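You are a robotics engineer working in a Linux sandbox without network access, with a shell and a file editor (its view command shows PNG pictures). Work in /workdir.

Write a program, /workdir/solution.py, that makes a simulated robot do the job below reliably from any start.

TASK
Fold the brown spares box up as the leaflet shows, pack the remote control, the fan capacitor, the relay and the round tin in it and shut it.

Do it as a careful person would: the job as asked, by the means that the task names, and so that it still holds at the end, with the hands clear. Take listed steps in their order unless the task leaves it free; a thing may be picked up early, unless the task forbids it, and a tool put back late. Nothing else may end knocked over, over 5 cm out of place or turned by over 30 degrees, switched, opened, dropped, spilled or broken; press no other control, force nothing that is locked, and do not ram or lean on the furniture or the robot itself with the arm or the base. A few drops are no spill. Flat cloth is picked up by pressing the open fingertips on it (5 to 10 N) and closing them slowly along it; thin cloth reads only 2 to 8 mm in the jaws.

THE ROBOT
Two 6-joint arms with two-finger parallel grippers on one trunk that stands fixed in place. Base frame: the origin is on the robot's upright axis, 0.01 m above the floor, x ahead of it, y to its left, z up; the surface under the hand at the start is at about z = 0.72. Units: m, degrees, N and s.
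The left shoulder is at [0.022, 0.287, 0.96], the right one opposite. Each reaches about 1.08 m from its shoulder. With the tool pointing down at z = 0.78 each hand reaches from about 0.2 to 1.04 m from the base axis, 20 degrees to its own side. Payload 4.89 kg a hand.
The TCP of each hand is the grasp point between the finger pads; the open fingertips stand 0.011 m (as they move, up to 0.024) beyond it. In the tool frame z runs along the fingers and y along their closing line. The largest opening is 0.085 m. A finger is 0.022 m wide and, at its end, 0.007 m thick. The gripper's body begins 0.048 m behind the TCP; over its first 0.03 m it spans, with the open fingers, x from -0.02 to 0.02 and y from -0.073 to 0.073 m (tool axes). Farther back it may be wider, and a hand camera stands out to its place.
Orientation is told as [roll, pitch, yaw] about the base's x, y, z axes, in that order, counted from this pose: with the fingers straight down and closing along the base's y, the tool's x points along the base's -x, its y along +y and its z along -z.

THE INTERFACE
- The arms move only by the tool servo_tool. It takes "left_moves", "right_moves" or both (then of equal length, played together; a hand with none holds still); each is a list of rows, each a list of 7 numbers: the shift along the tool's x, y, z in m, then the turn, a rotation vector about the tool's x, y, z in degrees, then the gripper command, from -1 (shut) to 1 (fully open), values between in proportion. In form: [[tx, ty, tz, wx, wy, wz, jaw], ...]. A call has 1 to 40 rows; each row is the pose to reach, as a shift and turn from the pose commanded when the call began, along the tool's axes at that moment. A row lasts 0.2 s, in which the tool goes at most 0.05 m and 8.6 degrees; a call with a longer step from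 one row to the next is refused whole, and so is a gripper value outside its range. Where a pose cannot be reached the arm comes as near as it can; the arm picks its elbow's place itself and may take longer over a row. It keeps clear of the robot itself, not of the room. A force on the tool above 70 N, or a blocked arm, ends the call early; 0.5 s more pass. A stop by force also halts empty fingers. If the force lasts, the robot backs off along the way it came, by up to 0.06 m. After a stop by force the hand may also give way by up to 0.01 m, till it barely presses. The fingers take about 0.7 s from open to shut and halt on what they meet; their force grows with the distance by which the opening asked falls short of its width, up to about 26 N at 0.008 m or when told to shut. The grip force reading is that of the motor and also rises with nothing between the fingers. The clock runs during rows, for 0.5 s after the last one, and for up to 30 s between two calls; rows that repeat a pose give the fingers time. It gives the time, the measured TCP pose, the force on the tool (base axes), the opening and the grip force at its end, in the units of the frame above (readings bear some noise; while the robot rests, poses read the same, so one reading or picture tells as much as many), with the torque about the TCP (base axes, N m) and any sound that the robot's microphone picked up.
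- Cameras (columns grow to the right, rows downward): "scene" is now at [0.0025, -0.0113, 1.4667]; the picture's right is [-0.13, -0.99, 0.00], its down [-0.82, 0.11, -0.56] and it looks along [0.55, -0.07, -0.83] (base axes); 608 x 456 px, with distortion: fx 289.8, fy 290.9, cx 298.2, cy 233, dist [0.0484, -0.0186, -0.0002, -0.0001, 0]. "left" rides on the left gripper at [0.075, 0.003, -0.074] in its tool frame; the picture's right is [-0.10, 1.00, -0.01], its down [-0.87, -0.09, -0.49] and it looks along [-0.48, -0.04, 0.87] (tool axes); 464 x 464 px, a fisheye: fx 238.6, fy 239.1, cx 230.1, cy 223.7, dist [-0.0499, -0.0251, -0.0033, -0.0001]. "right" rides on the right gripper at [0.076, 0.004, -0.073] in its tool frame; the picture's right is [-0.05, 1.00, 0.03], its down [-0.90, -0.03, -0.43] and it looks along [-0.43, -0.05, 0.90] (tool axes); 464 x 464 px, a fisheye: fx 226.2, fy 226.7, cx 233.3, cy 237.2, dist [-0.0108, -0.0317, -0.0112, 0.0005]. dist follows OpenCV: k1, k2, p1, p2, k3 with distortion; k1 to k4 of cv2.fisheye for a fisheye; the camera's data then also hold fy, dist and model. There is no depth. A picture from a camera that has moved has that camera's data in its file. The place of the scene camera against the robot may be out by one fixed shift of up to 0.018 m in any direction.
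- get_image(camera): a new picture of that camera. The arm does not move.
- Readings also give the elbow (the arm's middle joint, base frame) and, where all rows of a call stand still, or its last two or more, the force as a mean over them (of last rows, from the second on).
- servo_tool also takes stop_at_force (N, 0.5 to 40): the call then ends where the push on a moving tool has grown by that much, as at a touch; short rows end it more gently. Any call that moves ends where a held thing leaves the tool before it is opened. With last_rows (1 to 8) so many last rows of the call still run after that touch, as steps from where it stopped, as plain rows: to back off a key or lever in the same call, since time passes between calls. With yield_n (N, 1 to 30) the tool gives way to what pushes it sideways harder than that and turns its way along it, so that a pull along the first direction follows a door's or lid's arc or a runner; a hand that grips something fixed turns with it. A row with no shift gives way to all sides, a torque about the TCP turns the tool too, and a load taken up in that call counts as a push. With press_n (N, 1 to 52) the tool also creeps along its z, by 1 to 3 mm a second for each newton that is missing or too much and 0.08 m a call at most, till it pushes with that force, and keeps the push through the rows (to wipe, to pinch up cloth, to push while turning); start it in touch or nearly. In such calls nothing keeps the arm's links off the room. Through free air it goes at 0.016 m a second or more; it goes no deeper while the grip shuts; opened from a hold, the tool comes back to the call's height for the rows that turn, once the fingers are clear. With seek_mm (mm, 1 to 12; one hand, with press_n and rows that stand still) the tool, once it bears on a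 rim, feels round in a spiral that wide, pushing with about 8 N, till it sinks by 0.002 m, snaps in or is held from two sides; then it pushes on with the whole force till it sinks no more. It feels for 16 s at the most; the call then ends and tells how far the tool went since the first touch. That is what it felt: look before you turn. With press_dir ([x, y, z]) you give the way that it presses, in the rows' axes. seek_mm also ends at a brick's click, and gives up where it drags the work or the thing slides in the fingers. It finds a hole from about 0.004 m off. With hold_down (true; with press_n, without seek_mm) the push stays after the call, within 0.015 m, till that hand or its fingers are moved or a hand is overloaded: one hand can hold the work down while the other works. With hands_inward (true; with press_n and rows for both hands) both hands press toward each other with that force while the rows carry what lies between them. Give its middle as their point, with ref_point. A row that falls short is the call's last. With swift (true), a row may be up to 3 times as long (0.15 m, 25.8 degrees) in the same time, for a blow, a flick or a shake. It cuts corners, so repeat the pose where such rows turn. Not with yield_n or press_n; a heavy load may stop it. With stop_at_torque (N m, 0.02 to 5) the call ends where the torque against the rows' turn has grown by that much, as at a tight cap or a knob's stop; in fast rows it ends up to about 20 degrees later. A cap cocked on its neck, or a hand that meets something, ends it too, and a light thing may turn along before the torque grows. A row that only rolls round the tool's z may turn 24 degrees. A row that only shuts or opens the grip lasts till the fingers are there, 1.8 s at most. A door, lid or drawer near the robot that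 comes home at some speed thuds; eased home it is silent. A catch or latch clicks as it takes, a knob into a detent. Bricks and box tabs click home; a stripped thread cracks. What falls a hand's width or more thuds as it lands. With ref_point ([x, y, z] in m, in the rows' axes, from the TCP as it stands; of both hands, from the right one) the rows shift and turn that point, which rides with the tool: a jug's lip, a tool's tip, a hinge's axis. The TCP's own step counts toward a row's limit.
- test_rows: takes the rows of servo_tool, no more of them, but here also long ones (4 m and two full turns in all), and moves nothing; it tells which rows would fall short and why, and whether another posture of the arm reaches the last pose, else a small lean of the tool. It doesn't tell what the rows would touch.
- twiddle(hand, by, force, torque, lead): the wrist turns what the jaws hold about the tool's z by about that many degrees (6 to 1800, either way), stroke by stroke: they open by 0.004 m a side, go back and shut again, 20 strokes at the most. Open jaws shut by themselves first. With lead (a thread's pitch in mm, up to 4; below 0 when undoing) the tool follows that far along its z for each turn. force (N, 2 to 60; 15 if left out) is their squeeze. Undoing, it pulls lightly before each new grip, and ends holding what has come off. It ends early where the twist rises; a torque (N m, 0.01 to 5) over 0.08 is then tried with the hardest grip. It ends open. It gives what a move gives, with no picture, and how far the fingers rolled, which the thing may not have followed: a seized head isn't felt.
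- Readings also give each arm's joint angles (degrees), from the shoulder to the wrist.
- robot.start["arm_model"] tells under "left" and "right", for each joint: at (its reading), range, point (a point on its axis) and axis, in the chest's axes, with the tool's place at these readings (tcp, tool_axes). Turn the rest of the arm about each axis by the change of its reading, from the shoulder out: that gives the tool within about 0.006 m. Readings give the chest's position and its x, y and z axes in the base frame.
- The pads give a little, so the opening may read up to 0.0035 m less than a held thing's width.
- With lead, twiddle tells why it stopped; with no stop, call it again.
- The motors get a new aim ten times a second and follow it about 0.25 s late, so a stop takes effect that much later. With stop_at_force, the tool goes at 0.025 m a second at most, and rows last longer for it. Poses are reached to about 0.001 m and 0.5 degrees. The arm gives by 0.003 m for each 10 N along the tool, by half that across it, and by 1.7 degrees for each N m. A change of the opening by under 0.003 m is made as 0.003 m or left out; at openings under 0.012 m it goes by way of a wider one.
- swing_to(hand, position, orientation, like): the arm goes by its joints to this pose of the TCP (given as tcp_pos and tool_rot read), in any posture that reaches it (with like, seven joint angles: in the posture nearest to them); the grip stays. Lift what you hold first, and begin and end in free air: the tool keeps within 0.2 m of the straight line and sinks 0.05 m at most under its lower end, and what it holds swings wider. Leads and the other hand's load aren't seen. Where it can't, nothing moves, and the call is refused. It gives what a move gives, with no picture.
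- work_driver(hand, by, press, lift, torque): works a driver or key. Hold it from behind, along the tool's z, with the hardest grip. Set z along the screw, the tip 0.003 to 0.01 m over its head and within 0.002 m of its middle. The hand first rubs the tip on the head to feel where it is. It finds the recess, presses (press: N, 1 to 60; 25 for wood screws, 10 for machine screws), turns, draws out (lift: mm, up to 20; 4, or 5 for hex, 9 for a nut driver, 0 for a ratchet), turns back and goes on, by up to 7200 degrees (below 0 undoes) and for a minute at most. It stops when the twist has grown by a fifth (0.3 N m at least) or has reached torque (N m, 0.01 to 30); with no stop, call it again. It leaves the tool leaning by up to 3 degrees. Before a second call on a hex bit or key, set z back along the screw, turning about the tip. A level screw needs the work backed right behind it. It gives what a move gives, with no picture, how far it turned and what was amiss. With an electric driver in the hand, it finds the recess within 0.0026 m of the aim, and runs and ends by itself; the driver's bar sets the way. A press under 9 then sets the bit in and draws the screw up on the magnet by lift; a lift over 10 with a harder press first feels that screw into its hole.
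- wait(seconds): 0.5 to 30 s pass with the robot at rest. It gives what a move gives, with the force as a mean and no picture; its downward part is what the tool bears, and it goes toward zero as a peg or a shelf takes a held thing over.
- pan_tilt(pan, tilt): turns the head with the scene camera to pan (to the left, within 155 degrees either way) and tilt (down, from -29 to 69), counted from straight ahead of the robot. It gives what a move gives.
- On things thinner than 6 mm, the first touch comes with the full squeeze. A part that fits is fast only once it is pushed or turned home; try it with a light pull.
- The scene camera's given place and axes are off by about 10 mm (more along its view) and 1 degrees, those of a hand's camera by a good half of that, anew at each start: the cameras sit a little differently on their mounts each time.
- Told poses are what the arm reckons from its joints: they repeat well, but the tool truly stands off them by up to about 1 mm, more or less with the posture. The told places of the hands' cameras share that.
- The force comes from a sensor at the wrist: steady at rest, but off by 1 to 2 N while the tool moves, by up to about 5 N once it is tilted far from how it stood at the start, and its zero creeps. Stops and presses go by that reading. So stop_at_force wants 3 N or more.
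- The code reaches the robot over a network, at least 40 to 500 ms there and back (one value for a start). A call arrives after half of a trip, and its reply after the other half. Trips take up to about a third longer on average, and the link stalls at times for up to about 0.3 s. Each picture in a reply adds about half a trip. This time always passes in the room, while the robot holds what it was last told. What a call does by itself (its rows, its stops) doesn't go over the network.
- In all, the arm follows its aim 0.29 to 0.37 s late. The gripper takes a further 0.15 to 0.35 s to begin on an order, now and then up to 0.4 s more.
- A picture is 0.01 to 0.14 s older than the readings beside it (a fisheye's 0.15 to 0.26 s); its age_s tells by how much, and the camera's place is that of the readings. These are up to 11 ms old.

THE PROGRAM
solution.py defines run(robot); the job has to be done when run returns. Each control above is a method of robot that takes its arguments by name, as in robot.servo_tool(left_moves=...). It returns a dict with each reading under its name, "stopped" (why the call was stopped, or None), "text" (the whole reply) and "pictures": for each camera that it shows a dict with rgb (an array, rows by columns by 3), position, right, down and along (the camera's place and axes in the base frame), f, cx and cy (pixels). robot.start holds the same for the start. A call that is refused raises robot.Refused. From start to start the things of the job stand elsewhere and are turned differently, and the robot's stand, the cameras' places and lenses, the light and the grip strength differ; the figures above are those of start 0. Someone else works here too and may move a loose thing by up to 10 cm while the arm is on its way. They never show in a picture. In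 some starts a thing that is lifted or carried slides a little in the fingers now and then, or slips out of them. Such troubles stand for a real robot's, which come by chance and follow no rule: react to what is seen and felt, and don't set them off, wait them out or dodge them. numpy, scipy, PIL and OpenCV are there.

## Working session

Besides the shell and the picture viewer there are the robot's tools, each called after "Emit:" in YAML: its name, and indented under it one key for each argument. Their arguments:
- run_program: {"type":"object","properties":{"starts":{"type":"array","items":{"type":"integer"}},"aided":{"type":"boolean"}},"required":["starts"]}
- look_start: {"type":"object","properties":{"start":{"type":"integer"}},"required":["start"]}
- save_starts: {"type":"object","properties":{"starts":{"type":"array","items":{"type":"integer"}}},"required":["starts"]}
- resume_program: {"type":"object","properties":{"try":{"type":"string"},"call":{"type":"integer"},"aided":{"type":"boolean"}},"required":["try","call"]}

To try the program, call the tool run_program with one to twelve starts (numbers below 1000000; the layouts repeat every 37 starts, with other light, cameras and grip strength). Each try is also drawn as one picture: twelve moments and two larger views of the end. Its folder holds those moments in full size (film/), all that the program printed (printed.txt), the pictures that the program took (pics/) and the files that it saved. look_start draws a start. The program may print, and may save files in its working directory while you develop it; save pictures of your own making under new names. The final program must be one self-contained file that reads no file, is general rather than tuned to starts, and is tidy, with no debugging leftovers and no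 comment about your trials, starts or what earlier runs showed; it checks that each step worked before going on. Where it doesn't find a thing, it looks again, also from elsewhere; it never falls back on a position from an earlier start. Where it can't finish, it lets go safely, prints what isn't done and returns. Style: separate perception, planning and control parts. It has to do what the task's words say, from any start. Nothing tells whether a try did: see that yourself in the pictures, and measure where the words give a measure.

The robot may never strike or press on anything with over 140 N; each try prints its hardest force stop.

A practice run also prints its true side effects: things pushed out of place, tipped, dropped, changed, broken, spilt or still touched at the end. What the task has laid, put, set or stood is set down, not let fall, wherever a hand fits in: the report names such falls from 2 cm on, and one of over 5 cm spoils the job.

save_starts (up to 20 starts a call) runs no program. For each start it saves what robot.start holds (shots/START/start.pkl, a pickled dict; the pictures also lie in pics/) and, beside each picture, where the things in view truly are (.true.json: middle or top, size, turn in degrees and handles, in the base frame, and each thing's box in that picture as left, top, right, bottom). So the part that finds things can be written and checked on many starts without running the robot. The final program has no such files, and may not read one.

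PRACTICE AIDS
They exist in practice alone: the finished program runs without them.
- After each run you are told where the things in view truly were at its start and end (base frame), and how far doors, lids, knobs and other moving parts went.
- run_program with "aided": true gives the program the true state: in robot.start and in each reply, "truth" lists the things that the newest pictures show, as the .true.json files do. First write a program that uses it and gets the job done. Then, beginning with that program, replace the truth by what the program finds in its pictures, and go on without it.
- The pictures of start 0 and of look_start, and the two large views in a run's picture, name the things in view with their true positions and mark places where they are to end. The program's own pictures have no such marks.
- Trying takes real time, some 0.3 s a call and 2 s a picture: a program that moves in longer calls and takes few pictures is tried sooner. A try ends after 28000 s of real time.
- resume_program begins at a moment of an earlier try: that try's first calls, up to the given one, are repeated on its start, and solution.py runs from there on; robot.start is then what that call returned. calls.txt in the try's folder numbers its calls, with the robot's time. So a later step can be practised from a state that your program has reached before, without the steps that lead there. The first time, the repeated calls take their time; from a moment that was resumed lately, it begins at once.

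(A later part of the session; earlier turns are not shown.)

```bash
cd /workdir && cat src/0_model.py src/1_perception.py
```

```text
"""Folds a mailer box from its flat blank, packs four items into it and shuts it.

Lengths are in millimetres, angles in degrees, forces in newtons. The box frame has its origin on
the table under the middle of the base panel, y toward the lid and z up.
"""
import contextlib
import functools
import itertools
import re
from typing import NamedTuple

import cv2
import numpy as np
from scipy.optimize import least_squares, minimize
from scipy.spatial.distance import cdist
from scipy.spatial.transform import Rotation

LEFT, RIGHT = HANDS = ("left", "right")
OTHER = {LEFT: RIGHT, RIGHT: LEFT}
SIGN = {LEFT: -1, RIGHT: 1}
X, Y, Z = np.eye(3)


class Failed(Exception):
    """A move or a step did not go as planned."""


class Blocked(Failed):
    """An arm can't get to where it should."""


# ======================================================================================
# Models: frames, the robot and the box
# ======================================================================================

def turn(axis, degrees):
    """The rotation matrix about a unit axis."""
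    return cv2.Rodrigues(np.asarray(axis, float) * np.radians(degrees))[0]


def turn_between(R, other):
    """The rotation vector, in the axes of R, that takes R to the other axes."""
    return Rotation.from_matrix(R.T @ other).as_rotvec(degrees=True)


def swing(direction, other):
    """The shortest rotation vector that takes a direction to the other."""
    return unit(np.cross(direction, other)) * np.degrees(np.arccos(np.clip(direction @ other, -1, 1)))


def sin(degrees):
    return np.sin(np.radians(degrees))


def cos(degrees):
    return np.cos(np.radians(degrees))


def unit(vectors):
    return vectors / (np.linalg.norm(vectors, axis=-1, keepdims=True) + 1e-12)


def steps(start, end, size):
    """Evenly spaced values after start, up to and including end."""
    return np.linspace(start, end, int(np.ceil(abs(end - start) / size)) + 1)[1:]


class Pose(NamedTuple):
    """A hand: the place of its TCP, its axes and its opening."""
    p: np.ndarray
    R: np.ndarray
    w: float

    def shifted(self, x=0.0, y=0.0, z=0.0):
        return self._replace(p=self.p + (x, y, z))

    def backed(self, distance):
        return self._replace(p=self.p - self.R[:, 2] * distance)

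    def jaws(self, opening):
        return self._replace(w=opening)

    @property
    def tip(self):
        return self.p + self.R[:, 2] * finger_length(self.w)


class Frame(NamedTuple):
    """A rigid transform."""
    o: np.ndarray
    R: np.ndarray

    @staticmethod
    def about(point, axis, degrees):
        R = turn(axis, degrees)
        return Frame(point - R @ point, R)

    def __call__(self, thing):
        if isinstance(thing, Pose):
            return Pose(self.o + self.R @ thing.p, self.R @ thing.R, thing.w)
        if isinstance(thing, Frame):
            return Frame(self.o + self.R @ thing.o, self.R @ thing.R)
        return self.o + np.asarray(thing, float) @ self.R.T

    def inverse(self):
        return Frame(-self.R.T @ self.o, self.R.T)


class Block(NamedTuple):
    """A cuboid about the origin of a frame."""
    frame: Frame
    size: np.ndarray

    def grown(self, margin):
        return self._replace(size=self.size + 2 * np.asarray(margin))

    def clearance(self, balls):
        beyond = abs(self.frame.inverse()(balls[:, :3])) - self.size / 2
        return (np.linalg.norm(np.maximum(beyond, 0), axis=1) + np.minimum(beyond.max(1), 0) - balls[:, 3]).min()


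DOWN = np.diag([-1.0, 1.0, -1.0])
SHOULDER = {LEFT: np.array([60.0, 420.0, 960.0]), RIGHT: np.array([60.0, -420.0, 960.0])}
UPPER_ARM, FOREARM, WRIST_OFFSET, WRIST_LINK, TOOL_LENGTH = 425.0, 392.0, 134.0, 100.0, 242.0
FINGER_HALF_WIDTH, FINGER_THICKNESS = 11.0, 7.0
CAMERA_PLACE = np.array([75.0, 0.0, -74.0])
CAMERA_AXIS, CLEAR_SIGHT = unit(np.array([[-0.46, 0.0, 0.89], [-0.3, 0.0, 0.95]]))
MAX_OPENING = 85.0


def axes(yaw=0.0, lean=0.0, toward=0.0):
    """Tool axes: pointing down, yawed, then the wrist leaned toward a compass direction."""
    return turn((-sin(toward), cos(toward), 0), lean) @ turn(Z, yaw) @ DOWN


def finger_length(opening):
    """How far the fingertips stand beyond the TCP."""
    return np.sqrt(57.5 ** 2 - (opening / 2 - 5.5) ** 2) - 33.0


def tip_at(point, R, opening=0.0, spot=(0.0, 0.0)):
    """The pose that puts a spot of the fingertips (tool x, y from their middle) on a point."""
    return Pose(np.asarray(point, float) - R @ (*spot, finger_length(opening)), R, opening)


def ball_row(start, end, radius, count):
    along = np.arange(count)[:, None] / (count - 1)
    return np.hstack([start + along * np.subtract(end, start), np.full((count, 1), radius)])


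def hidden(eye, rays, balls):
    """Which rays from an eye pass through or close by balls, other than those round the eye itself."""
    centres, radii = balls[:, :3] - eye, balls[:, 3] + 7
    distances = np.linalg.norm(centres, axis=1)
    apart = distances > radii + 18
    return (rays @ unit(centres[apart]).T > np.sqrt(1 - (radii / distances)[apart] ** 2)).any(1)


def gap(balls, others):
    return (cdist(balls[:, :3], others[:, :3]) - balls[:, 3:] - others[:, 3]).min()


@functools.lru_cache(maxsize=None)
def hand_balls(opening):
    """Balls (x, y, z, radius; tool frame) along the pads' edges, and round the rest of the hand."""
    tip, y, shut = finger_length(opening), opening / 2, 1 - opening / MAX_OPENING
    pads, links = [], []
    for x in (-1, 1):
        pads += [ball_row((x * 10.5, y + d, tip - 0.5), (x * 10.5, y + d, tip - 37), 0.5, 12) for d in (0.5, 6)]
        links.append(ball_row((x * 13.5, y + 7.7, tip - 44.5), (x * 13.5, 13.2, -77.5), 6, 6))
        links.append(ball_row((x * 7, y + 25.7, tip - 51), (x * 7, 62 - 7 * shut, 24 * shut - 87), 6.5, 5))
    pads, links = (np.vstack(part + [balls * (1, -1, 1, 1) for balls in part]) for part in (pads, links))
    palm, body = ball_row((0, -20, -68), (0, 20, -68), 20, 3), ball_row((0, 0, -100), (0, 0, -270), 40, 7)
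    camera = [(81, -8, -84, 24), (81, 8, -84, 24), (55, 0, -105, 18)]
    connector = ball_row((-42, 0, -122), (-42, 0, -158), 14, 3)
    return pads, np.vstack([links, palm, body, camera, connector])


def placed(balls, pose):
    return np.hstack([balls[:, :3] @ pose.R.T + pose.p, balls[:, 3:]])


class Arm:
    """An arm's posture for a tool pose in the base frame."""

    def __init__(self, hand, pose):
        side, shoulder, along = -SIGN[hand], SHOULDER[hand], pose.R[:, 2]
        wrist = pose.p - TOOL_LENGTH * along
        self.outward = unit((wrist - shoulder) * (1, 1, 0))
        radius = (wrist - shoulder) @ self.outward
        ahead = turn(Z, side * np.degrees(np.arcsin(min(1, WRIST_OFFSET / radius)))) @ self.outward
        inward = side * np.array([ahead[1], -ahead[0], 0])
        link = unit(side * np.cross(inward, along))
        second = wrist - WRIST_LINK * link
        first = second - WRIST_OFFSET * inward
        span = np.linalg.norm(first - shoulder)
        bend = np.clip((UPPER_ARM ** 2 + span ** 2 - FOREARM ** 2) / (2 * UPPER_ARM * span), -1, 1)
        rise = np.arctan2((first - shoulder)[2], (first - shoulder) @ ahead) + np.arccos(bend)
        elbow = shoulder + UPPER_ARM * (np.cos(rise) * ahead + np.sin(rise) * Z)
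        self.roll = side * np.degrees(np.arctan2(-link @ pose.R[:, 1], -link @ pose.R[:, 0]))
        self.far_slack = UPPER_ARM + FOREARM - span
        self.near_slack = min(span - 200, radius - 275)
        self.pads, hand_rest = (placed(balls, pose) for balls in hand_balls(round(pose.w)))
        self.body = np.vstack([
            hand_rest, ball_row(second - 25 * link, wrist, 42, 4), ball_row(first - 20 * inward, second, 42, 5),
            ball_row(first + 7 * inward, elbow + 7 * inward, 42, 10), ball_row(elbow, elbow + 150 * inward, 62, 3),
            ball_row(elbow + 138 * inward, shoulder + 138 * inward, 86, 8)])
        self.hand, self.balls = np.vstack([self.pads, hand_rest]), np.vstack([self.pads, self.body])


class Panel(NamedTuple):
    """A panel of the flat blank; a positive angle about its crease folds it inward."""
    parent: str
    crease: tuple
    axis: tuple
    outline: np.ndarray


def outline(corners, x=1, y=1):
    """An outline, mirrored as asked and still counter-clockwise."""
    return np.array(corners, float)[::x * y] * (x, y)


def strip(half_width, start, end):
    return outline([(-half_width, start), (half_width, start), (half_width, end), (-half_width, end)])


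CARD = 3.0
HALF_WIDTH, HALF_DEPTH, WALL = 96.5, 71.5, 53.1
SIDE_END, FRONT_END, LID_START, LID_END, WING_START, INNER_START = 68.1, 182.5, 124.6, 257.9, 92.0, 131.3
TAB_MIDDLE, TAB_HALF_WIDTH = 53.0, 22.0
SIDE = [(HALF_WIDTH, -SIDE_END), (149.7, -SIDE_END), (149.7, SIDE_END), (HALF_WIDTH, SIDE_END)]
EAR = [(98.9, SIDE_END), (148.7, SIDE_END), (148.7, 108), (138.7, 127), (98.9, 127)]
WING = [(WING_START, 130), (110, 134), (120, 143), (130, 160), (136.5, 182), (136.5, 232), (WING_START, 251)]
FLAP = [(-86.5, LID_END), (86.5, LID_END), (74.5, 302), (-74.5, 302)]
PANELS = {
    "base": Panel("", (0, 0), (0, 0), strip(HALF_WIDTH, -HALF_DEPTH, HALF_DEPTH)),
    "left_side": Panel("base", (-HALF_WIDTH, 0), (0, 1), outline(SIDE, -1)),
    "right_side": Panel("base", (HALF_WIDTH, 0), (0, -1), outline(SIDE)),
    "left_front_ear": Panel("left_side", (0, -SIDE_END), (-1, 0), outline(EAR, -1, -1)),
    "right_front_ear": Panel("right_side", (0, -SIDE_END), (-1, 0), outline(EAR, 1, -1)),
    "front_wall": Panel("base", (0, -HALF_DEPTH), (-1, 0), strip(98, -LID_START, -HALF_DEPTH)),
    "wall_top": Panel("front_wall", (0, -LID_START), (-1, 0), strip(94, -INNER_START, -LID_START)),
    "inner_wall": Panel("wall_top", (0, -INNER_START), (-1, 0), strip(94, -FRONT_END, -INNER_START)),
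    "left_back_ear": Panel("left_side", (0, SIDE_END), (1, 0), outline(EAR, -1)),
    "right_back_ear": Panel("right_side", (0, SIDE_END), (1, 0), outline(EAR)),
    "back_wall": Panel("base", (0, HALF_DEPTH), (1, 0), strip(98, HALF_DEPTH, LID_START)),
    "lid": Panel("back_wall", (0, LID_START), (1, 0), strip(WING_START, LID_START, LID_END)),
    "left_wing": Panel("lid", (-WING_START, 0), (0, 1), outline(WING, -1)),
    "right_wing": Panel("lid", (WING_START, 0), (0, -1), outline(WING)),
    "flap": Panel("lid", (0, LID_END), (1, 0), outline(FLAP)),
}


def edge_lines(corners):
    """The lines (a, b, c) of an outline's edges, a x + b y + c > 0 outside, repeated to one count."""
    normals = unit((np.roll(corners, -1, 0) - corners)[:, ::-1] * (1, -1))
    return np.resize(np.c_[normals, -(normals * corners).sum(1)], (len(WING), 3))


def edge_samples():
    """Points along all edges of the flat blank: their panels' numbers, their places and outward directions."""
    rows = []
    for number, (name, panel) in enumerate(PANELS.items()):
        for start, end, line in zip(panel.outline, np.roll(panel.outline, -1, 0), EDGE_LINES[name]):
            count = int(np.linalg.norm(end - start) / 7)
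            rows += [(number, *(start + (end - start) * (i + 0.5) / count), CARD / 2, *line[:2], 0)
                     for i in range(count)]
    rows = np.array(rows)
    rows = rows[(rows[:, 2] > 1 - FRONT_END) | (abs(abs(rows[:, 1]) - TAB_MIDDLE) > TAB_HALF_WIDTH)]
    return rows[:, 0].astype(int), rows[:, 1:4], rows[:, 4:]


EDGE_LINES = {name: edge_lines(panel.outline) for name, panel in PANELS.items()}
EDGE_PANELS, EDGE_POINTS, EDGE_OUTWARD = edge_samples()


def edges_beyond(crease):
    """The numbers of the edge points that turn with a crease."""
    def turns(name):
        return bool(name) and (name == crease or turns(PANELS[name].parent))

    return np.flatnonzero(np.array([turns(name) for name in PANELS])[EDGE_PANELS])


class Box:
    """The box: its place (x, y, z, yaw) in the base frame, the angle of each crease, and whether its tabs are locked."""

    def __init__(self, **state):
        self.state = {**dict.fromkeys(PANELS, 0.0), **state}

    def __getitem__(self, name):
        return self.state[name]

    def changed(self, **state):
        return Box(**{**self.state, **state})

    @property
    def locked(self):
        return self.state.get("locked", False)

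    def frame(self):
        return Frame(np.array([self["x"], self["y"], self["z"]]), turn(Z, self["yaw"]))

    def panel(self, name):
        """The transform from the flat blank to a folded panel, in the box frame."""
        parent, crease, axis, _ = PANELS[name]
        fold = Frame.about(np.array([*crease, CARD / 2]), (*axis, 0), self[name])
        return self.panel(parent)(fold) if parent else fold

    def panel_frames(self):
        """The origins and axes of all panels in the base frame."""
        frames = [self.frame(self.panel(name)) for name in PANELS]
        return np.array([frame.o for frame in frames]), np.array([frame.R for frame in frames])

    def rim(self, offsets=0.0, edges=slice(None)):
        """Edge points in the base frame, offset along the axes of their panels."""
        origins, rotations = (part[EDGE_PANELS[edges]] for part in self.panel_frames)
        return origins + np.einsum("nij,nj->ni", rotations, EDGE_POINTS[edges] + offsets)

    def planes(self):
        """Normals and offsets of the planes round each panel: its edges, then its two faces."""
        origins, rotations = self.panel_frames
        faces = [(0, 0, 1, -CARD), (0, 0, -1, 0)]
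        flat = np.array([np.vstack([np.insert(lines, 2, 0, 1), faces]) for lines in EDGE_LINES.values()])
        normals = flat[..., :3] @ rotations.transpose(0, 2, 1)
        return normals, flat[..., 3] - (normals * origins[:, None]).sum(-1)

    def clearance(self, balls):
        """The least distance from some balls to the card."""
        normals, offsets = self.planes
        outside = np.maximum(normals @ balls[:, :3].T + offsets[..., None], 0)
        return (np.hypot(outside[:, :-2].max(1), outside[:, -2:].max(1)) - balls[:, 3]).min()

    def depth(self, origin, rays):
        """How far each ray goes until it meets the card."""
        normals, offsets = self.planes
        slopes = normals @ rays.T + 1e-9
        crossings = -(normals @ origin + offsets)[..., None] / slopes
        enter = np.where(slopes < 0, crossings, 0).max(1)
        leave = np.where(slopes > 0, crossings, np.inf).min(1)
        return np.where(enter < leave, enter, np.inf).min(0)


class Kind(NamedTuple):
    """What an item is like, and its place in the box.

    Pins may stand off its usual size along y; its colour weighs red, green and blue against the table's.
    """
    size: tuple
    pins: float
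    colour: tuple
    slot: tuple
    round: bool = False


ITEMS = {
    "remote control": Kind((38.5, 117, 18), 0, (3, 0, 1), (0, 36)),
    "fan capacitor": Kind((47.5, 35, 20), 8, (-2, -2, 0), (-55, -23)),
    "relay": Kind((34, 29, 21), 8, (3, 0, -3), (2, -23)),
    "round tin": Kind((40, 40, 19), 0, (-3, 6, -3), (56, -23), True),
< truncated lines 365-379 >
...9), 205) - 0.96) / 0.025, 0, 1)
    return np.dstack([red + clipped * np.maximum(1.17 * green - red, 0), green, blue]).astype(np.float32)


class View:
    """A picture and its camera; mount is a correction (shift, turn) in the camera's own axes."""

    def __init__(self, picture, robot_balls, mount=np.zeros(6)):
        self.picture, self.mount = picture, mount
        self.told = Frame(np.array(picture["position"]) * 1000,
                          np.column_stack([unit(np.array(picture[k])) for k in ("right", "down", "along")]))
        self.rgb = unclipped(cv2.GaussianBlur(np.asarray(picture["rgb"], np.float32), (0, 0), 0.7)) + 4
        self.focal = np.array([picture["f"], picture.get("fy", picture["f"])])
        self.centre = np.array([picture["cx"], picture["cy"]])
        self.dist = np.array(picture.get("dist", np.zeros(5)), float)
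        self.fisheye = picture.get("model") == "fisheye"
        self.warmth = np.log((self.rgb[..., 0] + 8) / (self.rgb[..., 2] + 8))
        self.clear = self.clear_pixels(robot_balls)

    @property
    def camera(self):
        return self.told(Frame(self.mount[:3], turn(self.mount[3:], 1)))

    def project(self, points):
        x, y, z = np.moveaxis(self.camera.inverse()(points), -1, 0)
        k, off_axis = self.dist, np.hypot(x, y) + 1e-9
        if self.fisheye:
            angle = np.arctan2(off_axis, z)
            radius = np.where(angle < 1.15, angle * np.polyval([*k[::-1], 1], angle ** 2), 9)
        else:
            slope = off_axis / np.maximum(z, 1)
            radius = np.where(slope < 1.5, slope * np.polyval([k[4], k[1], k[0], 1], slope ** 2), 9)
        return self.centre + self.focal * np.stack([x, y], -1) * (radius / off_axis)[..., None]

    def rays(self, pixels):
        lens = cv2.fisheye if self.fisheye else cv2
        flat = lens.undistortPoints(((pixels - self.centre) / self.focal)[:, None], np.eye(3), self.dist)[:, 0]
        return unit(np.c_[flat, np.ones(len(flat))]) @ self.camera.R.T

    def clear_pixels(self, robot_balls):
        """One where the picture shows the room, zero at its rim and where the robot is in the way."""
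        height, width = self.warmth.shape
        pixels = grid((1.5, width), (1.5, height), 0, 4)[..., :2]
        in_lens = np.linalg.norm((pixels - self.centre) / self.focal, axis=-1) < (0.96 if self.fisheye else 2)
        clear = np.zeros(in_lens.shape, np.float32)
        clear[in_lens] = ~hidden(self.camera.o, self.rays(pixels[in_lens]), robot_balls)
        return cv2.resize(np.pad(clear[1:-1, 1:-1], 1), (width, height))

    def shows(self, pixels):
        return sample(self.clear, pixels.reshape(len(pixels), -1, 2)).reshape(pixels.shape[:-1]) > 0.9

    def values(self, image, points):
        """An image's values at a two-dimensional array of points, and where the picture shows them."""
        pixels = self.project(points)
        return sample(image, pixels), self.shows(pixels)


def sample(image, pixels):
    """An image's values at a two-dimensional array of pixels."""
    return cv2.remap(image, pixels.astype(np.float32), None, cv2.INTER_LINEAR)


def grid(x_range, y_range, z, cell):
    x, y = np.meshgrid(np.arange(*x_range, cell), np.arange(*y_range, cell))
    return np.stack([x, y, np.full(x.shape, z)], -1).astype(float)


def find_blank(view, table):
    """The best match of the flat blank anywhere on the table, with a score of up to one."""
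    cell, half = 6.0, 60
    points = grid((-250, 1500), (-1100, 1400), table + CARD, cell)
    warmth, seen = view.values(cv2.medianBlur(view.warmth, 3), points)
    bright = seen & (view.values(view.rgb[..., 1], points)[0] > 70)
    if bright.sum() < 500:
        return 0.0, None
    card_level = np.sort(warmth[bright])[-min(900, bright.sum() // 4)]
    brown = np.clip((warmth - card_level) / CARD_WARMTH * 4 + 2, -1, 1)
    evidence = np.where(seen, np.where(bright, brown, -1), 0).astype(np.float32)
    best = (0.0, None)
    for yaw in range(-180, 180, 5):
        shape = np.zeros((2 * half + 1,) * 2, np.uint8)
        for panel in PANELS.values():
            cv2.fillConvexPoly(shape, np.int32(np.round(panel.outline @ turn(Z, yaw)[:2, :2].T / cell + half)), 1)
        rim = cv2.dilate(shape, np.ones((9, 9))) - shape
        scores = cv2.matchTemplate(evidence, np.float32(shape / shape.sum() - rim / rim.sum()) / 2, cv2.TM_CCORR)
        _, score, _, (column, row) = cv2.minMaxLoc(scores)
        if score > best[0]:
            x, y, _ = points[row + half, column + half]
            best = (score, Box(x=x, y=y, z=table, yaw=yaw))
    return best


class Contour:
    """The points of the box model that make an edge in a view."""

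    def __init__(self, box, view):
        self.view, self.edges = view, np.arange(len(EDGE_POINTS))
        eye, middles = view.camera.o, box.rim()
        edge_seen, top_seen = (((box.rim(way) - middles) * (eye - middles)).sum(1) > 0 for way in (EDGE_OUTWARD, Z))
        self.corners = np.outer(np.where(edge_seen == top_seen, -CARD / 2, CARD / 2), Z)
        self.pixels, along, within = (view.project(box.rim(offsets)) for offsets in (
            self.corners, self.corners + np.cross(EDGE_OUTWARD, Z), -EDGE_OUTWARD * CARD / 2))
        self.normals = unit(along - self.pixels)[:, ::-1] * (1, -1)
        self.normals *= np.sign((self.normals * (self.pixels - within)).sum(1))[:, None]
        beyond = [box.depth(eye, view.rays(self.pixels + self.normals * out)) for out in (1, 4)]
        self.against_room = np.isinf(np.minimum(*beyond))
        self.keep((beyond[0] > np.linalg.norm(middles - eye, axis=1) + 8) & view.shows(self.pixels))

    def keep(self, chosen):
        for name in ("edges", "corners", "pixels", "normals", "against_room"):
            setattr(self, name, getattr(self, name)[chosen])

    def profiles(self, image, offsets):
        return sample(image, self.pixels[:, None] + self.normals[:, None] * offsets[:, None])

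    def snap(self, reach):
        """Moves the outer contour to where card gives way to something else, within reach pixels."""
        self.keep(self.against_room)
        self.count = len(self.pixels)
        if not self.count:
            return self
        offsets = np.arange(-reach - 3, reach + 3.1, 0.5)
        warmth, rgb = self.profiles(self.view.warmth, offsets), self.profiles(self.view.rgb, offsets)
        neutral = np.median(warmth[:, -3:])
        brown = rgb[..., 0] - np.exp(neutral) * rgb[..., 2]
        drop = np.maximum(brown[:, 5:-7] - brown[:, 7:-5], 0)
        inside, outside = (warmth[:, :-12] - neutral) / CARD_WARMTH, (warmth[:, 12:] - neutral) / CARD_WARMTH
        likely = drop * (inside > 0.25) * (outside < 0.65) * (inside - outside > 0.25)
        offsets = offsets[6:-6]
        peak = offsets[(likely / (1 + (offsets / reach) ** 2)).argmax(1)]
        weights = drop ** 2 * (abs(offsets - peak[:, None]) < 1.6) + 1e-9
        self.pixels = self.pixels + self.normals * (weights @ offsets / weights.sum(1))[:, None]
        self.keep(likely.max(1) > 2)
        return self

    def errors(self, box):
        return ((self.view.project(box.rim(self.corners, self.edges)) - self.pixels) * self.normals).sum(1)


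def fit(box, views, spreads, mounts=(), reaches=(12, 6, 3, 3)):
    """Fits the box's outer contour to pictures.

    spreads names the values that may change, each with its likely error; mounts are camera
    corrections to fit in place. Gives the box and the share of the contour that each view confirms.
    """
    names = list(spreads)
    prior = np.array([box[name] for name in names] + [0.0] * 6 * len(mounts))
    scale = np.array(list(spreads.values()) + [6, 6, 6, 0.7, 0.7, 0.7] * len(mounts), float)
    values = np.concatenate([prior[:len(names)], *mounts])

    def unpack(values):
        for mount, fitted in zip(mounts, values[len(names):].reshape(-1, 6)):
            mount[:] = fitted
        return box.changed(**dict(zip(names, values)))

    def residuals(values, tolerance):
        fitted = unpack(values)
        errors = np.concatenate([contour.errors(fitted) for contour in contours])
        tempered = np.sign(errors) * tolerance * np.sqrt(np.log1p((errors / tolerance) ** 2))
        return np.r_[tempered, (values - prior) / scale]

    for reach in reaches:
        contours = [Contour(unpack(values), view).snap(reach) for view in views]
        values = least_squares(residuals, values, x_scale=scale, args=[reach / 4], max_nfev=12).x
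    fitted = unpack(values)
    return fitted, [(abs(contour.errors(fitted)) < 1.2).sum() / max(contour.count, 25) for contour in contours]


def search_box(box, view):
    """The place near the believed one where the box's outer contour suits a picture best."""
    contour = Contour(box, view)
    contour.keep(contour.against_room)
    if len(contour.pixels) < 10:
        return box
    distances = np.linalg.norm(box.rim()[contour.edges] - view.camera.o, axis=1)[:, None]
    inner, outer = (box.frame.inverse()(view.camera.o + distances * view.rays(contour.pixels + contour.normals * out))
                    for out in (-7, 7))
    middles = box.frame(grid((-120, 121), (-120, 121), 0, 8).reshape(-1, 1, 3))
    matches = []
    for yaw in box["yaw"] + np.arange(-32, 33, 4):
        (card, seen), (room, also_seen) = (view.values(view.warmth, middles + points @ turn(Z, yaw).T)
                                           for points in (inner, outer))
        scores = (np.clip(card - room, -CARD_WARMTH / 2, CARD_WARMTH / 2) * seen * also_seen).sum(1)
        matches.append((scores.max(), yaw, *middles[scores.argmax(), 0, :2]))
    _, yaw, x, y = max(matches)
    return box.changed(x=x, y=y, yaw=yaw)


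def crease_angle(box, view, name):
    """The angle of a crease at which the panels beyond it cover the card in a picture and end at sharp edges."""
    angles, edges = np.arange(-15.0, 120.0, 1.5), edges_beyond(name)
    boxes = [box.changed(**{name: angle}) for angle in angles]
    sweep = np.array([folded.rim(edges=edges) for folded in boxes])
    travel = np.linalg.norm(sweep[-1] - sweep[0], axis=1)
    outermost = np.argsort(-travel)[:np.sum(travel > 0.55 * travel.max())]
    outermost = outermost[::1 + len(outermost) // 25]
    pixels = view.project(sweep[:, outermost]).reshape(-1, 2)
    pixels = pixels[view.shows(pixels)]
    if not len(pixels):
        return 0.0
    rays, brown = view.rays(pixels), brownness(box, view, pixels)
    shades = np.log(view.rgb.mean(2) + 15)

    def score(folded):
        contour = Contour(folded, view)
        contour.keep(np.isin(contour.edges, edges[outermost]))
        covered = brown @ np.isfinite(folded.depth(view.camera.o, rays))
        if not len(contour.pixels):
            return covered
        slopes = abs(np.diff(contour.profiles(shades, np.arange(-1.5, 5, 3))))
        return covered + 4 * np.clip((slopes[:, 0] - slopes[:, 1]) / 0.15, 0, 1).sum()

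    return max(boxes, key=score)[name]


def brownness(box, view, pixels):
    """From -1 where pixels have the colour of the room round the box to 1 where they have the card's."""
    contour = Contour(box, view)
    room = np.median(contour.profiles(view.warmth, np.array([6.0]))[contour.against_room])
    warmth, red = (sample(image, pixels[None])[0] for image in (view.warmth, view.rgb[..., 0]))
    return np.clip((warmth - room) / CARD_WARMTH * 4 - 2, -1, 1) * np.clip(red / 25 - 1, 0, 1)


def locate(box, view, loose, unknown):
    """The box as a picture shows it, or None. Loose creases may be a little off, unknown ones anywhere."""
    place = dict(x=6, y=6, yaw=2)
    for search in (False, True):
        found, _ = fit(search_box(box, view) if search else box, [view], place, reaches=(12, 6))
        for name in unknown:
            found = found.changed(**{name: crease_angle(found, view, name)})
        found, (share,) = fit(found, [view], {**place, **dict.fromkeys(loose, 1.5)}, reaches=(6, 3, 3))
        if share > 0.6:
            return found
    return None


LEAFLET_SIZE, LEAFLET_LEAN = np.array([110.0, 428.0, 304.0]), 29.0
DRAWINGS = np.array([(0, y, z) for z, row in ((228, range(-164, 165, 82)), (138, range(-164, 165, 82)),
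                                              (49, (-123, 41, 164))) for y in row])


def find_leaflet(views, box):
    """The block that holds the leaflet, a white sheet with rows of drawings that leans back on its stand."""
    corners = np.array(list(itertools.product([0], (-40, 40), (-30, 30))))[:, None]
    along, edge = (np.arange(8) - 3.5) / 8, np.full(8, 0.5)
    rim = np.c_[np.zeros(32), np.r_[along, along, edge, -edge], np.r_[edge, -edge, along, along]]
    lighter, darker = (np.vstack([*(DRAWINGS + share * corners), rim * (LEAFLET_SIZE + beyond) + Z * LEAFLET_SIZE / 2])
                       for share, beyond in ((1, -20), (0.35, 20)))

    def scores(feet, R):
        total = 0.0
        for view in views:
            (light, seen), (dark, also_seen) = (view.values(view.rgb[..., 2], feet + points @ R.T)
                                                for points in (lighter, darker))
            total = total + (np.clip(np.log((light + 8) / (dark + 8)), -0.1, 0.3) * seen * also_seen).sum(1)
        return total

    foot, yaw = box.frame((250, 0, 0)), box["yaw"]
    for cell, span, yaw_span in ((15, 300, 70), (4, 20, 6)):
        feet = foot + grid((-span, span + 1), (-span, span + 1), 0, cell).reshape(-1, 1, 3)
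        feet = feet[box.frame.inverse()(feet[:, 0])[:, 0] > HALF_WIDTH]
        yaws = yaw + np.arange(-yaw_span, yaw_span + 1, cell / 3)
        table = np.array([scores(feet, turn(Z, yaw) @ turn(Y, LEAFLET_LEAN)) for yaw in yaws])
        yaw, foot = yaws[table.max(1).argmax()], feet[table.max(0).argmax(), 0]
    R = turn(Z, yaw) @ turn(Y, LEAFLET_LEAN)
    return Block(Frame(foot + R @ (LEAFLET_SIZE * (0.5, 0, 0.5)), R), LEAFLET_SIZE)


TRAY_HEIGHT, TRAY_FLOOR = 12.0, 4.0


def find_tray(views, box):
    """The block of the blue tray, or None."""
    cell = 3.0
    points = box.frame(grid((-600, 600), (-800, 300), TRAY_HEIGHT * 0.75, cell))
    votes = 0.0
    for view in views:
        warmth, seen = view.values(view.warmth, points)
        lit = seen & (view.values(view.rgb[..., 2], points)[0] > 50)
        if lit.any():
            votes = votes + seen * np.where(lit & (warmth < np.median(warmth[lit]) - 0.2), 1.2, -1.0)
    blue = cv2.morphologyEx(np.uint8(votes > 0), cv2.MORPH_OPEN, np.ones((2, 2)))
    blue = cv2.morphologyEx(blue, cv2.MORPH_CLOSE, np.ones((5, 5)))
    for shape in sorted(cv2.findContours(blue, cv2.RETR_EXTERNAL, cv2.CHAIN_APPROX_SIMPLE)[0],
                        key=cv2.contourArea, reverse=True):
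        (column, row), sides, yaw = cv2.minAreaRect(shape)
        if 140 < min(sides) * cell and max(sides) * cell < 300:
            middle = points[round(row), round(column)] - Z * TRAY_HEIGHT / 4
            return Block(Frame(middle, turn(Z, box["yaw"] + yaw)), np.array([*np.multiply(sides, cell), TRAY_HEIGHT]))
    return None
```

```bash
cd /workdir && head -20 src/1_perception.py; ls runs/062_start138 runs/062_start138/* | head -80; cat runs/062_start138/log.txt | head -60; cat dev.py; cat show.py; cat build.py
```

```text
# ======================================================================================
# Perception
# ======================================================================================

TABLE_GUESS = 725.0
CARD_WARMTH = 0.3


def unclipped(rgb):
    """A picture with the red put back that overexposed card has lost."""
    red, green, blue = np.moveaxis(rgb, -1, 0)
    clipped = np.clip((red / max(np.percentile(red, 99), 205) - 0.96) / 0.025, 0, 1)
    return np.dstack([red + clipped * np.maximum(1.17 * green - red, 0), green, blue]).astype(np.float32)


class View:
    """A picture and its camera; mount is a correction (shift, turn) in the camera's own axes."""

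runs/062_start138/calls.txt
runs/062_start138/dev.pkl
runs/062_start138/film.png
runs/062_start138/log.txt
runs/062_start138/printed.txt
runs/062_start138/solution.py

runs/062_start138:
calls.txt
dev.pkl
film
film.png
log.txt
pics
printed.txt
solution.py

runs/062_start138/film:
00_0s.png
01_16s.png
02_33s.png
03_50s.png
04_64s.png
05_81s.png
06_98s.png
07_111s.png
08_132s.png
09_162s.png
10_186s.png
11_218s.png

runs/062_start138/pics:
000_left.json
000_left.png
000_right.json
000_right.png
000_scene.json
000_scene.png
002_left.json
002_left.png
004_right.json
004_right.png
006_scene.json
006_scene.png
014_left.json
014_left.png
019_left.json
019_left.png
024_left.json
024_left.png
032_right.json
032_right.png
037_right.json
037_right.png
042_right.json
042_right.png
044_left.json
044_left.png
047_right.json
047_right.png
049_scene.json
049_scene.png
057_left.json
057_left.png
062_left.json
062_left.png
067_left.json
067_left.png
075_right.json
075_right.png
080_right.json
080_right.png
085_right.json
085_right.png
087_left.json
087_left.png
090_right.json
090_right.png
092_scene.json
092_scene.png
STEP 0 find the blank call=0 t=0/0
  7 R(168.4 -470.8 303.7)w85.3 
  8 R(-71.9 -356.2 287.9) 
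  9 L(-85.2 -18.6 299.4)w85.3 
  10 L(-12.5 58.5 225.2)w85.3 
  13 L(-12.4 58.4 225.3)w85.3 
  14 L(-4.1 104.8 198.5)w85.3 
  17 L(-4.1 104.8 198.6)w85.3 
  18 L(-93.8 196.5 187.0)w85.3 
  21 L(-94.7 196.2 187.1)w85.3 
  22 L(-76.8 383.3 288.4) 
  23 R(-71.3 -356.4 287.7) 
  24 R(29.4 -85.7 197.8)w84.8 
  27 R(29.4 -85.8 198.0)w84.8 
  28 R(-33.7 -35.2 203.7)w84.8 
  31 R(-33.6 -35.2 203.8)w84.8 
  32 R(-31.3 -170.3 215.8)w84.8 
PRINT find the blank: the pictures of the blank don't agree
  41 R(-31.4 -170.2 215.8)w84.8 
  42 R(-80.5 -369.8 263.4) 
  43 L(-77.0 383.3 288.3) 
  44 L(-20.4 45.1 200.3)w85.3 
  47 L(-20.5 45.0 200.3)w85.3 
  48 L(-12.4 91.8 174.6)w85.3 
  51 L(-12.4 91.7 174.6)w85.3 
  52 L(-102.5 181.9 163.3)w85.3 
  55 L(-102.4 181.9 163.3)w85.3 
  56 L(-84.4 369.5 264.3) 
  57 R(-80.6 -369.9 263.5) 
  58 R(21.7 -100.4 174.2)w84.8 
  61 R(21.6 -100.4 174.3)w84.8 
  62 R(-42.1 -48.3 180.2)w84.8 
  65 R(-42.1 -48.4 180.2)w84.8 
  66 R(-40.1 -184.7 190.8)w84.8 
PRINT find the blank: the pictures of the blank don't agree
  75 R(-40.1 -184.6 190.8)w84.8 
  76 R(-87.6 -362.0 258.0) 
  77 L(-84.4 369.8 264.1) 
  78 L(-20.5 51.7 196.2)w85.3 
  81 L(-20.5 51.8 196.1)w85.3 
  82 L(-12.7 98.4 167.6)w85.3 
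  85 L(-12.7 98.3 167.7)w85.3 
  86 L(-100.5 191.7 156.3)w85.3 
  89 L(-100.5 191.6 156.3)w85.3 
  90 L(-77.9 377.6 257.6) 
  91 R(-87.6 -362.1 257.9) 
  92 R(19.6 -93.7 167.4)w85.3 
  95 R(19.5 -93.7 167.3)w85.3 
  96 R(-44.7 -42.1 174.1)w85.3 
  99 R(-44.7 -42.1 174.1)w85.3 
  100 R(-44.5 -176.3 185.2)w85.3 
PRINT find the blank: the pictures of the blank don't agree
  109 R(-44.5 -176.2 185.2)w85.3 
  110 R(-79.2 -365.2 262.4) 
  111 L(-77.9 377.5 257.3) 
  112 L(-18.8 49.8 198.6)w85.3 
  115 L(-18.9 49.8 198.6)w85.3 
  116 L(-9.7 96.4 173.4)w85.3 
  119 L(-9.8 96.3 173.4)w85.3 
  120 L(-101.1 187.2 161.1)w85.3 
import os; os.environ["OMP_NUM_THREADS"]=os.environ["OPENBLAS_NUM_THREADS"]="1"
import os,time,lib0,sys,glob,pickle
from tr import *
exec(''.join(open(f).read() for f in sorted(glob.glob('src/*.py'))))
np.set_printoptions(precision=2,suppress=True,linewidth=200)
def rpose(r,h): return Pose(np.array(r[h+'_tcp_pos'])*1000,Rotation.from_euler('xyz',r[h+'_tool_rot'],degrees=True).as_matrix()@DOWN,min(85,r[h+'_grip_width']*1000))
def rballs(r):
    return np.vstack([np.vstack([a.pads,a.body]) for a in [Arm(h,rpose(r,h)) for h in HANDS]])
def tbox(s):
    o,R=lib0.boxpose({'truth':list(truth(s).values())}); return Box(x=o[0],y=o[1],z=o[2],yaw=np.degrees(np.arctan2(R[1,0],R[0,0])))
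def montage(ims,cols,scale=1,out='v/a.png'):
    h=max(i.shape[0] for i in ims); w=max(i.shape[1] for i in ims)
    ims=[cv2.copyMakeBorder(i,0,h-i.shape[0],0,w-i.shape[1],0) for i in ims]; ims+=[ims[0]*0]*(-len(ims)%cols)
    cv2.imwrite(out,cv2.resize(np.vstack([np.hstack(ims[i:i+cols]) for i in range(0,len(ims),cols)]),None,fx=scale,fy=scale,interpolation=cv2.INTER_AREA))
def bgr(v): return np.ascontiguousarray(np.asarray(v.picture['rgb'])[...,::-1])
def draw(box,v,snap=3,scale=2):
    im=cv2.resize(bgr(v),None,fx=scale,fy=scale); c=Contour(box,v); P=lambda q:tuple(np.int32(((q+.5)*scale-.5).round()))
    for q,a in zip(c.pixels,c.against_room): cv2.circle(im,P(q),2,(0,0,255) if a else (255,0,0),-1)
    c.snap(snap)
    for q,e in zip(c.pixels,c.errors(box)): cv2.circle(im,P(q),2,(0,255,0) if abs(e)<1.2 else (0,255,255),-1)
    im[cv2.resize(v.clear,None,fx=scale,fy=scale)<.9]//=2
    return im
exec(open('spy.py').read().replace('def print(','def _p(').replace('def run(','def _run('))
def load(d):
    d=glob.glob(f'runs/{d}')[0] if not d.startswith('runs') else d; D=pickle.load(open(d+'/dev.pkl','rb'))
    F=sorted((f for f in glob.glob(d+'/pics/*.png') if '/000_' not in f),key=lambda f:int(os.path.basename(f).split('_')[0]))[-len(D['rec']):]
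    for r,f in zip(D['rec'],F): assert r['camera'] in os.path.basename(f); r['file']=f
    return D
def mkview(r,mount=None):
    return View({**r['picture'],'rgb':cv2.imread(r['file'])[...,::-1]},np.vstack([Arm(h,p).balls for h,p in r['poses'].items()]),r['mount'] if mount is None else mount)
"""show.py RUN:idx[,idx] ... : overlay of the true box"""
from dev import *
ims=[]
for a in sys.argv[1:]:
    d,I=a.split(':'); D=load(d)
    for i in map(int,I.split(',')):
        r=D['rec'][i]; im=draw(r['true'] or r['belief'],mkview(r)) if not os.environ.get('RAW') else cv2.resize(cv2.imread(r['file']),None,fx=2,fy=2); cv2.putText(im,f'{d}:{i}',(5,25),0,.9,(0,255,255),2); ims.append(im)
montage(ims,min(len(ims),3 if len(ims)<7 else 4),.7 if len(ims)<4 else .55 if len(ims)<7 else .45)
"""build.py final | build.py [last=N] [from=RUNPREFIX:STEP] [tries=N]"""
import sys,glob,base64,pickle,os
src=''.join(open(f).read() for f in sorted(glob.glob('src/*.py')))
if sys.argv[1:]==['final']: open('solution.py','w').write(src); sys.exit()
o=dict(a.split('=') for a in sys.argv[1:]); snap=None
if 'from' in o:
    exec(src+open('spy.py').read().replace('def print(','def _p(')); d,i=o['from'].split(':'); d=glob.glob(f'runs/{d}')[0]
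    b=pickle.load(open(d+'/dev.pkl','rb'))['snaps'][int(i)]; snap=base64.b64encode(b); print(os.path.basename(d),'call',pickle.loads(b)['n'])
open('solution.py','w').write(src+open('spy.py').read()+(open(o['exp']).read() if 'exp' in o else '')+f"EXP_AT = {o.get('at',0)}\nSNAP = {snap!r}\nCHEAT = {o.get('cheat',0)}\nLAST = {o.get('last',99)}\nATTEMPTS = {o.get('tries','ATTEMPTS')}\n")
```

```bash
cd /workdir && RAW=1 python3 show.py 062_start138:0,1,2,3,4,5,6,7,8 ; cat spy.py
```

```text
# ---------------- development wrapper ----------------
import base64, builtins, pickle, sys, time, traceback, types
np.set_printoptions(precision=1, suppress=True, linewidth=200)
_m = sys.modules['sol'] = types.ModuleType('sol')
for _n, _c in list(globals().items()):
    if isinstance(_c, type) and _c.__module__ == Box.__module__ and _c is not Box: _c.__module__ = 'sol'; setattr(_m, _n, _c)
Box.__module__ = 'sol'; _m.Box = Box
SH = dict(zip(list(PANELS)[1:], 'LS RS LFE RFE FW WT IW LBE RBE BW LID LW RW FL'.split()))
TN = {n: 'brown spares box ' + {'left_wing': 'left lid wing', 'right_wing': 'right lid wing', 'flap': 'lid flap'}.get(n, n.replace('_', ' ')) for n in SH}
def log(*a): open('log.txt', 'a').write(' '.join(map(str, a)) + '\n')
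def print(*a): log('PRINT', *a); builtins.print(*a)
def V(v): return '(' + ' '.join(f'{x:.1f}' for x in v) + ')'
class Spy:
    def __init__(s, robot, n):
        s.r, s.n, s.Refused, s.start, s.T, s.shown, s.box, s.job, s.views = robot, n, robot.Refused, robot.start, {}, {}, None, None, []
        if 'left_tcp_pos' not in s.start: s.start = robot.wait(seconds=.5); s.n += 1
        s.truth(s.start)
    def truth(s, r):
        t = r.get('truth')
        if not t: return
        T = {x['name']: x for x in (t.get('things', t) if isinstance(t, dict) else t)}; s.T.update(T)
        A, B = [], []
        if 'brown spares box' in T: b = T['brown spares box']; A.append((0, 0)); B.append(b['centre'][:2])
        for n in ('back_wall', 'left_side', 'right_side', 'front_wall'):
            if TN[n] in T: A.append(PANELS[n].crease); B.append(T[TN[n]]['pivot'][:2])
        if len(A) > 3:
            A = np.array(A, float); B = np.array(B) * 1000; a = A - A.mean(0); c = B - B.mean(0); b = s.T.get('brown spares box')
            yaw = np.degrees(np.arctan2((a[:, 0] * c[:, 1] - a[:, 1] * c[:, 0]).sum(), (a * c).sum())); o = B.mean(0) - turn(Z, yaw)[:2, :2] @ A.mean(0)
            s.box = Box(x=o[0], y=o[1], yaw=yaw, z=s.box['z'] if s.box else (sum(b['foot_top_z']) + b['centre'][2]) / 3 * 1000 - 1.5)
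        if s.box: s.box = s.box.changed(**{n: s.T[TN[n]]['now'] for n in SH if TN[n] in s.T})
    def __getattr__(s, name):
        def call(**kw):
            s.n += 1; r = getattr(s.r, name)(**kw); s.truth(r)
            b = s.box or s.job.box
            if name in ('servo_tool', 'wait') and b:
                out = f"  {s.n} "
                for h in HANDS:
                    F = b.frame.R.T @ r[h + '_ft_force']
                    if h + '_moves' in kw:
                        R = Rotation.from_euler('xyz', r[h + '_tool_rot'], degrees=True).as_matrix() @ DOWN; w = r[h + '_grip_width'] * 1000
                        out += f"{h[0].upper()}{V(b.frame.inverse()(Pose(np.array(r[h + '_tcp_pos']) * 1000, R, np.clip(w, 0, 85)).tip))}" + (f'w{w:.1f}' if w > 1.5 else '') + (f'F{V(F)} ' if abs(F).max() > 2.5 else ' ')
                    elif abs(F - s.shown.get(h, 0)).max() > 5: out += f'F{h[0]}{V(F)} '
                    else: continue
                    s.shown[h] = F
                out += ''.join(f'{k}={kw[k]} ' for k in ('press_n', 'stop_at_force', 'seconds') if k in kw)
                if s.box:
                    for n in SH:
                        if abs(b[n] - s.shown.get(n, 0)) > 1.5: out += f'{SH[n]}={b[n]:.0f} '; s.shown[n] = b[n]
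                    p = s.shown.setdefault('box', b); d = np.r_[p.frame.inverse()(b.frame.o)[:2], b['yaw'] - p['yaw']]
                    if abs(d * (1, 1, 2)).max() > 1.5: out += f'moved{V(d)} '; s.shown['box'] = b
                    if s.T['brown spares box']['tilt'] > 1: out += f"tilt{s.T['brown spares box']['tilt']} "
                    for n in ('remote control', 'fan capacitor', 'relay', 'round tin', 'blue picking tray'):
                        if n in s.T:
                            c = np.array(s.T[n]['centre']) * 1000
                            if abs(c - s.shown.setdefault(n, c)).max() > 1.5: out += f"{n.split()[-1]}{V(b.frame.inverse()(c))}{s.T[n]['yaw'] - b['yaw']:.0f}/{s.T[n]['tilt']} "; s.shown[n] = c
                ex = [l for l in r['text'].split('\n') if not l.startswith(('left_', 'right_', 'chest', 'head', 'clock', 'left joints', 'right joints', 'stops so far'))]
                if out.split()[1:] != ['seconds=0.5'] or ex: log(out + ('!! ' + ' / '.join(ex) if ex else ''))
            return r
        return call
def err(spy, box):
    if not spy.box: return ' '.join(f'{SH[n]}={box[n]:.0f}' for n in SH if box[n] > 2 and box[n] != 89.6)
    t = spy.box
    return f"err{V(np.r_[t.frame.inverse()(box.frame.o), box['yaw'] - t['yaw']])} " + ' '.join(f'{SH[n]}={box[n]:.0f}/{t[n]:.0f}' for n in SH if abs(box[n] - t[n]) > 2)
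def run(robot):
    snap = SNAP and pickle.loads(base64.b64decode(SNAP)); t0 = time.time()
    spy = Spy(robot, snap['n'] if snap else 0); job = spy.job = Job(spy); ALL = LOW_HOLDS[LEFT] + LOW_HOLDS[RIGHT] + BACK_HOLDS + WALL_GRIPS; snaps = {}; rec = []
    if snap:
        job.__dict__.update(snap['job']); job.holds = {h: ALL[i] for h, i in snap['holds'].items()}; job.hands.aim = snap['aim']; job.hands.mounts = snap['mounts']; job.hands.pressing = set(job.holds)
    def view(camera, view=job.hands.view):
        v = view(camera)
        rec.append(dict(camera=camera, picture={k: x for k, x in v.picture.items() if k != 'rgb'}, poses={h: job.hands.measured(h) for h in HANDS}, mount=v.mount, belief=job.box, true=spy.box, T=dict(spy.T), step=i, n=spy.n))
        return v
    job.hands.view = view
    def locate_(box, v, loose, unknown, locate=locate):
        f = locate(box, v, loose, unknown); rec[-1].update(loose=loose, unknown=unknown)
        log(f' LOOK{len(rec) - 1}', f and err(spy, f), *(f'{SH[n]}:{f[n]:.1f}' for n in unknown if f))
        if CHEAT and spy.box and (not f or remoteness(f, spy.box) > 3.5 or any(abs(f[n] - spy.box[n]) > 3 for n in (*loose, *unknown))):
            log('  CHEAT'); return box.changed(**{n: spy.box[n] for n in ('x', 'y', 'yaw', *loose, *unknown)})
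        return f
    def true_item(n):
        t = spy.T[n]; return Block(Frame(np.array(t['centre']) * 1000 - turn(Z, t['yaw']) @ Y * ITEMS[n].pins / 2, turn(Z, t['yaw'])), np.array(t['size']) * 1000 - Y * ITEMS[n].pins)
    def item_err(n, f):
        if not f or n not in spy.T: return f'{n}:{f and V(f.frame.o)}'
        t = true_item(n); return f"{n}:{V(np.r_[t.frame.inverse()(f.frame.o), (turn_between(t.frame.R, f.frame.R)[2] + 90) % 180 - 90, (f.size - t.size)[:2]])}"
    def find_items_(views, *a, find_items=find_items):
        names = [n for n in ITEMS if n not in job.packed]; f = find_items(views, *a); rec[-1].update(items=names, count=len(views), args=a)
        log(f' ITEMS{len(rec) - 1}', *(item_err(n, f.get(n)) for n in names))
        return {n: true_item(n) for n in names} if CHEAT > 1 else f
    def confirm_item_(v, n, item, confirm_item=confirm_item):
        f = confirm_item(v, n, item); rec[-1].update(confirm=(n, item)); log(f' CONFIRM{len(rec) - 1}', item_err(n, f))
        return f if CHEAT < 2 else np.linalg.norm(true_item(n).frame.o - item.frame.o) < 4 and item
    globals().update(locate=locate_, find_items=find_items_, confirm_item=confirm_item_)
    try:
        for i, (label, step) in enumerate(job.steps()):
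            if snap and i < snap['i']: continue
            snaps[i] = pickle.dumps(dict(i=i, n=spy.n, job={k: v for k, v in job.__dict__.items() if k not in ('hands', 'holds')}, aim=job.hands.aim, mounts=job.hands.mounts,
                                         holds={h: k for h, x in job.holds.items() for k, y in enumerate(ALL) if x is y}))
            if i > LAST: break
            if 'experiment' in globals() and i >= EXP_AT: experiment(job, spy); break
            log(f"STEP {i} {label} call={spy.n} t={job.hands.reading['clock']:.0f}/{time.time() - t0:.0f}")
            ok = attempt(job, label, step)
            log(' END', ok, job.box and err(spy, job.box))
            if not ok: break
        else: log(f"ALL DONE t={job.hands.reading['clock']:.0f}/{time.time() - t0:.0f}")
        job.stand_clear()
    except Exception: log('CRASH', traceback.format_exc())
    pickle.dump(dict(snaps=snaps, rec=rec), open('dev.pkl', 'wb'))
```

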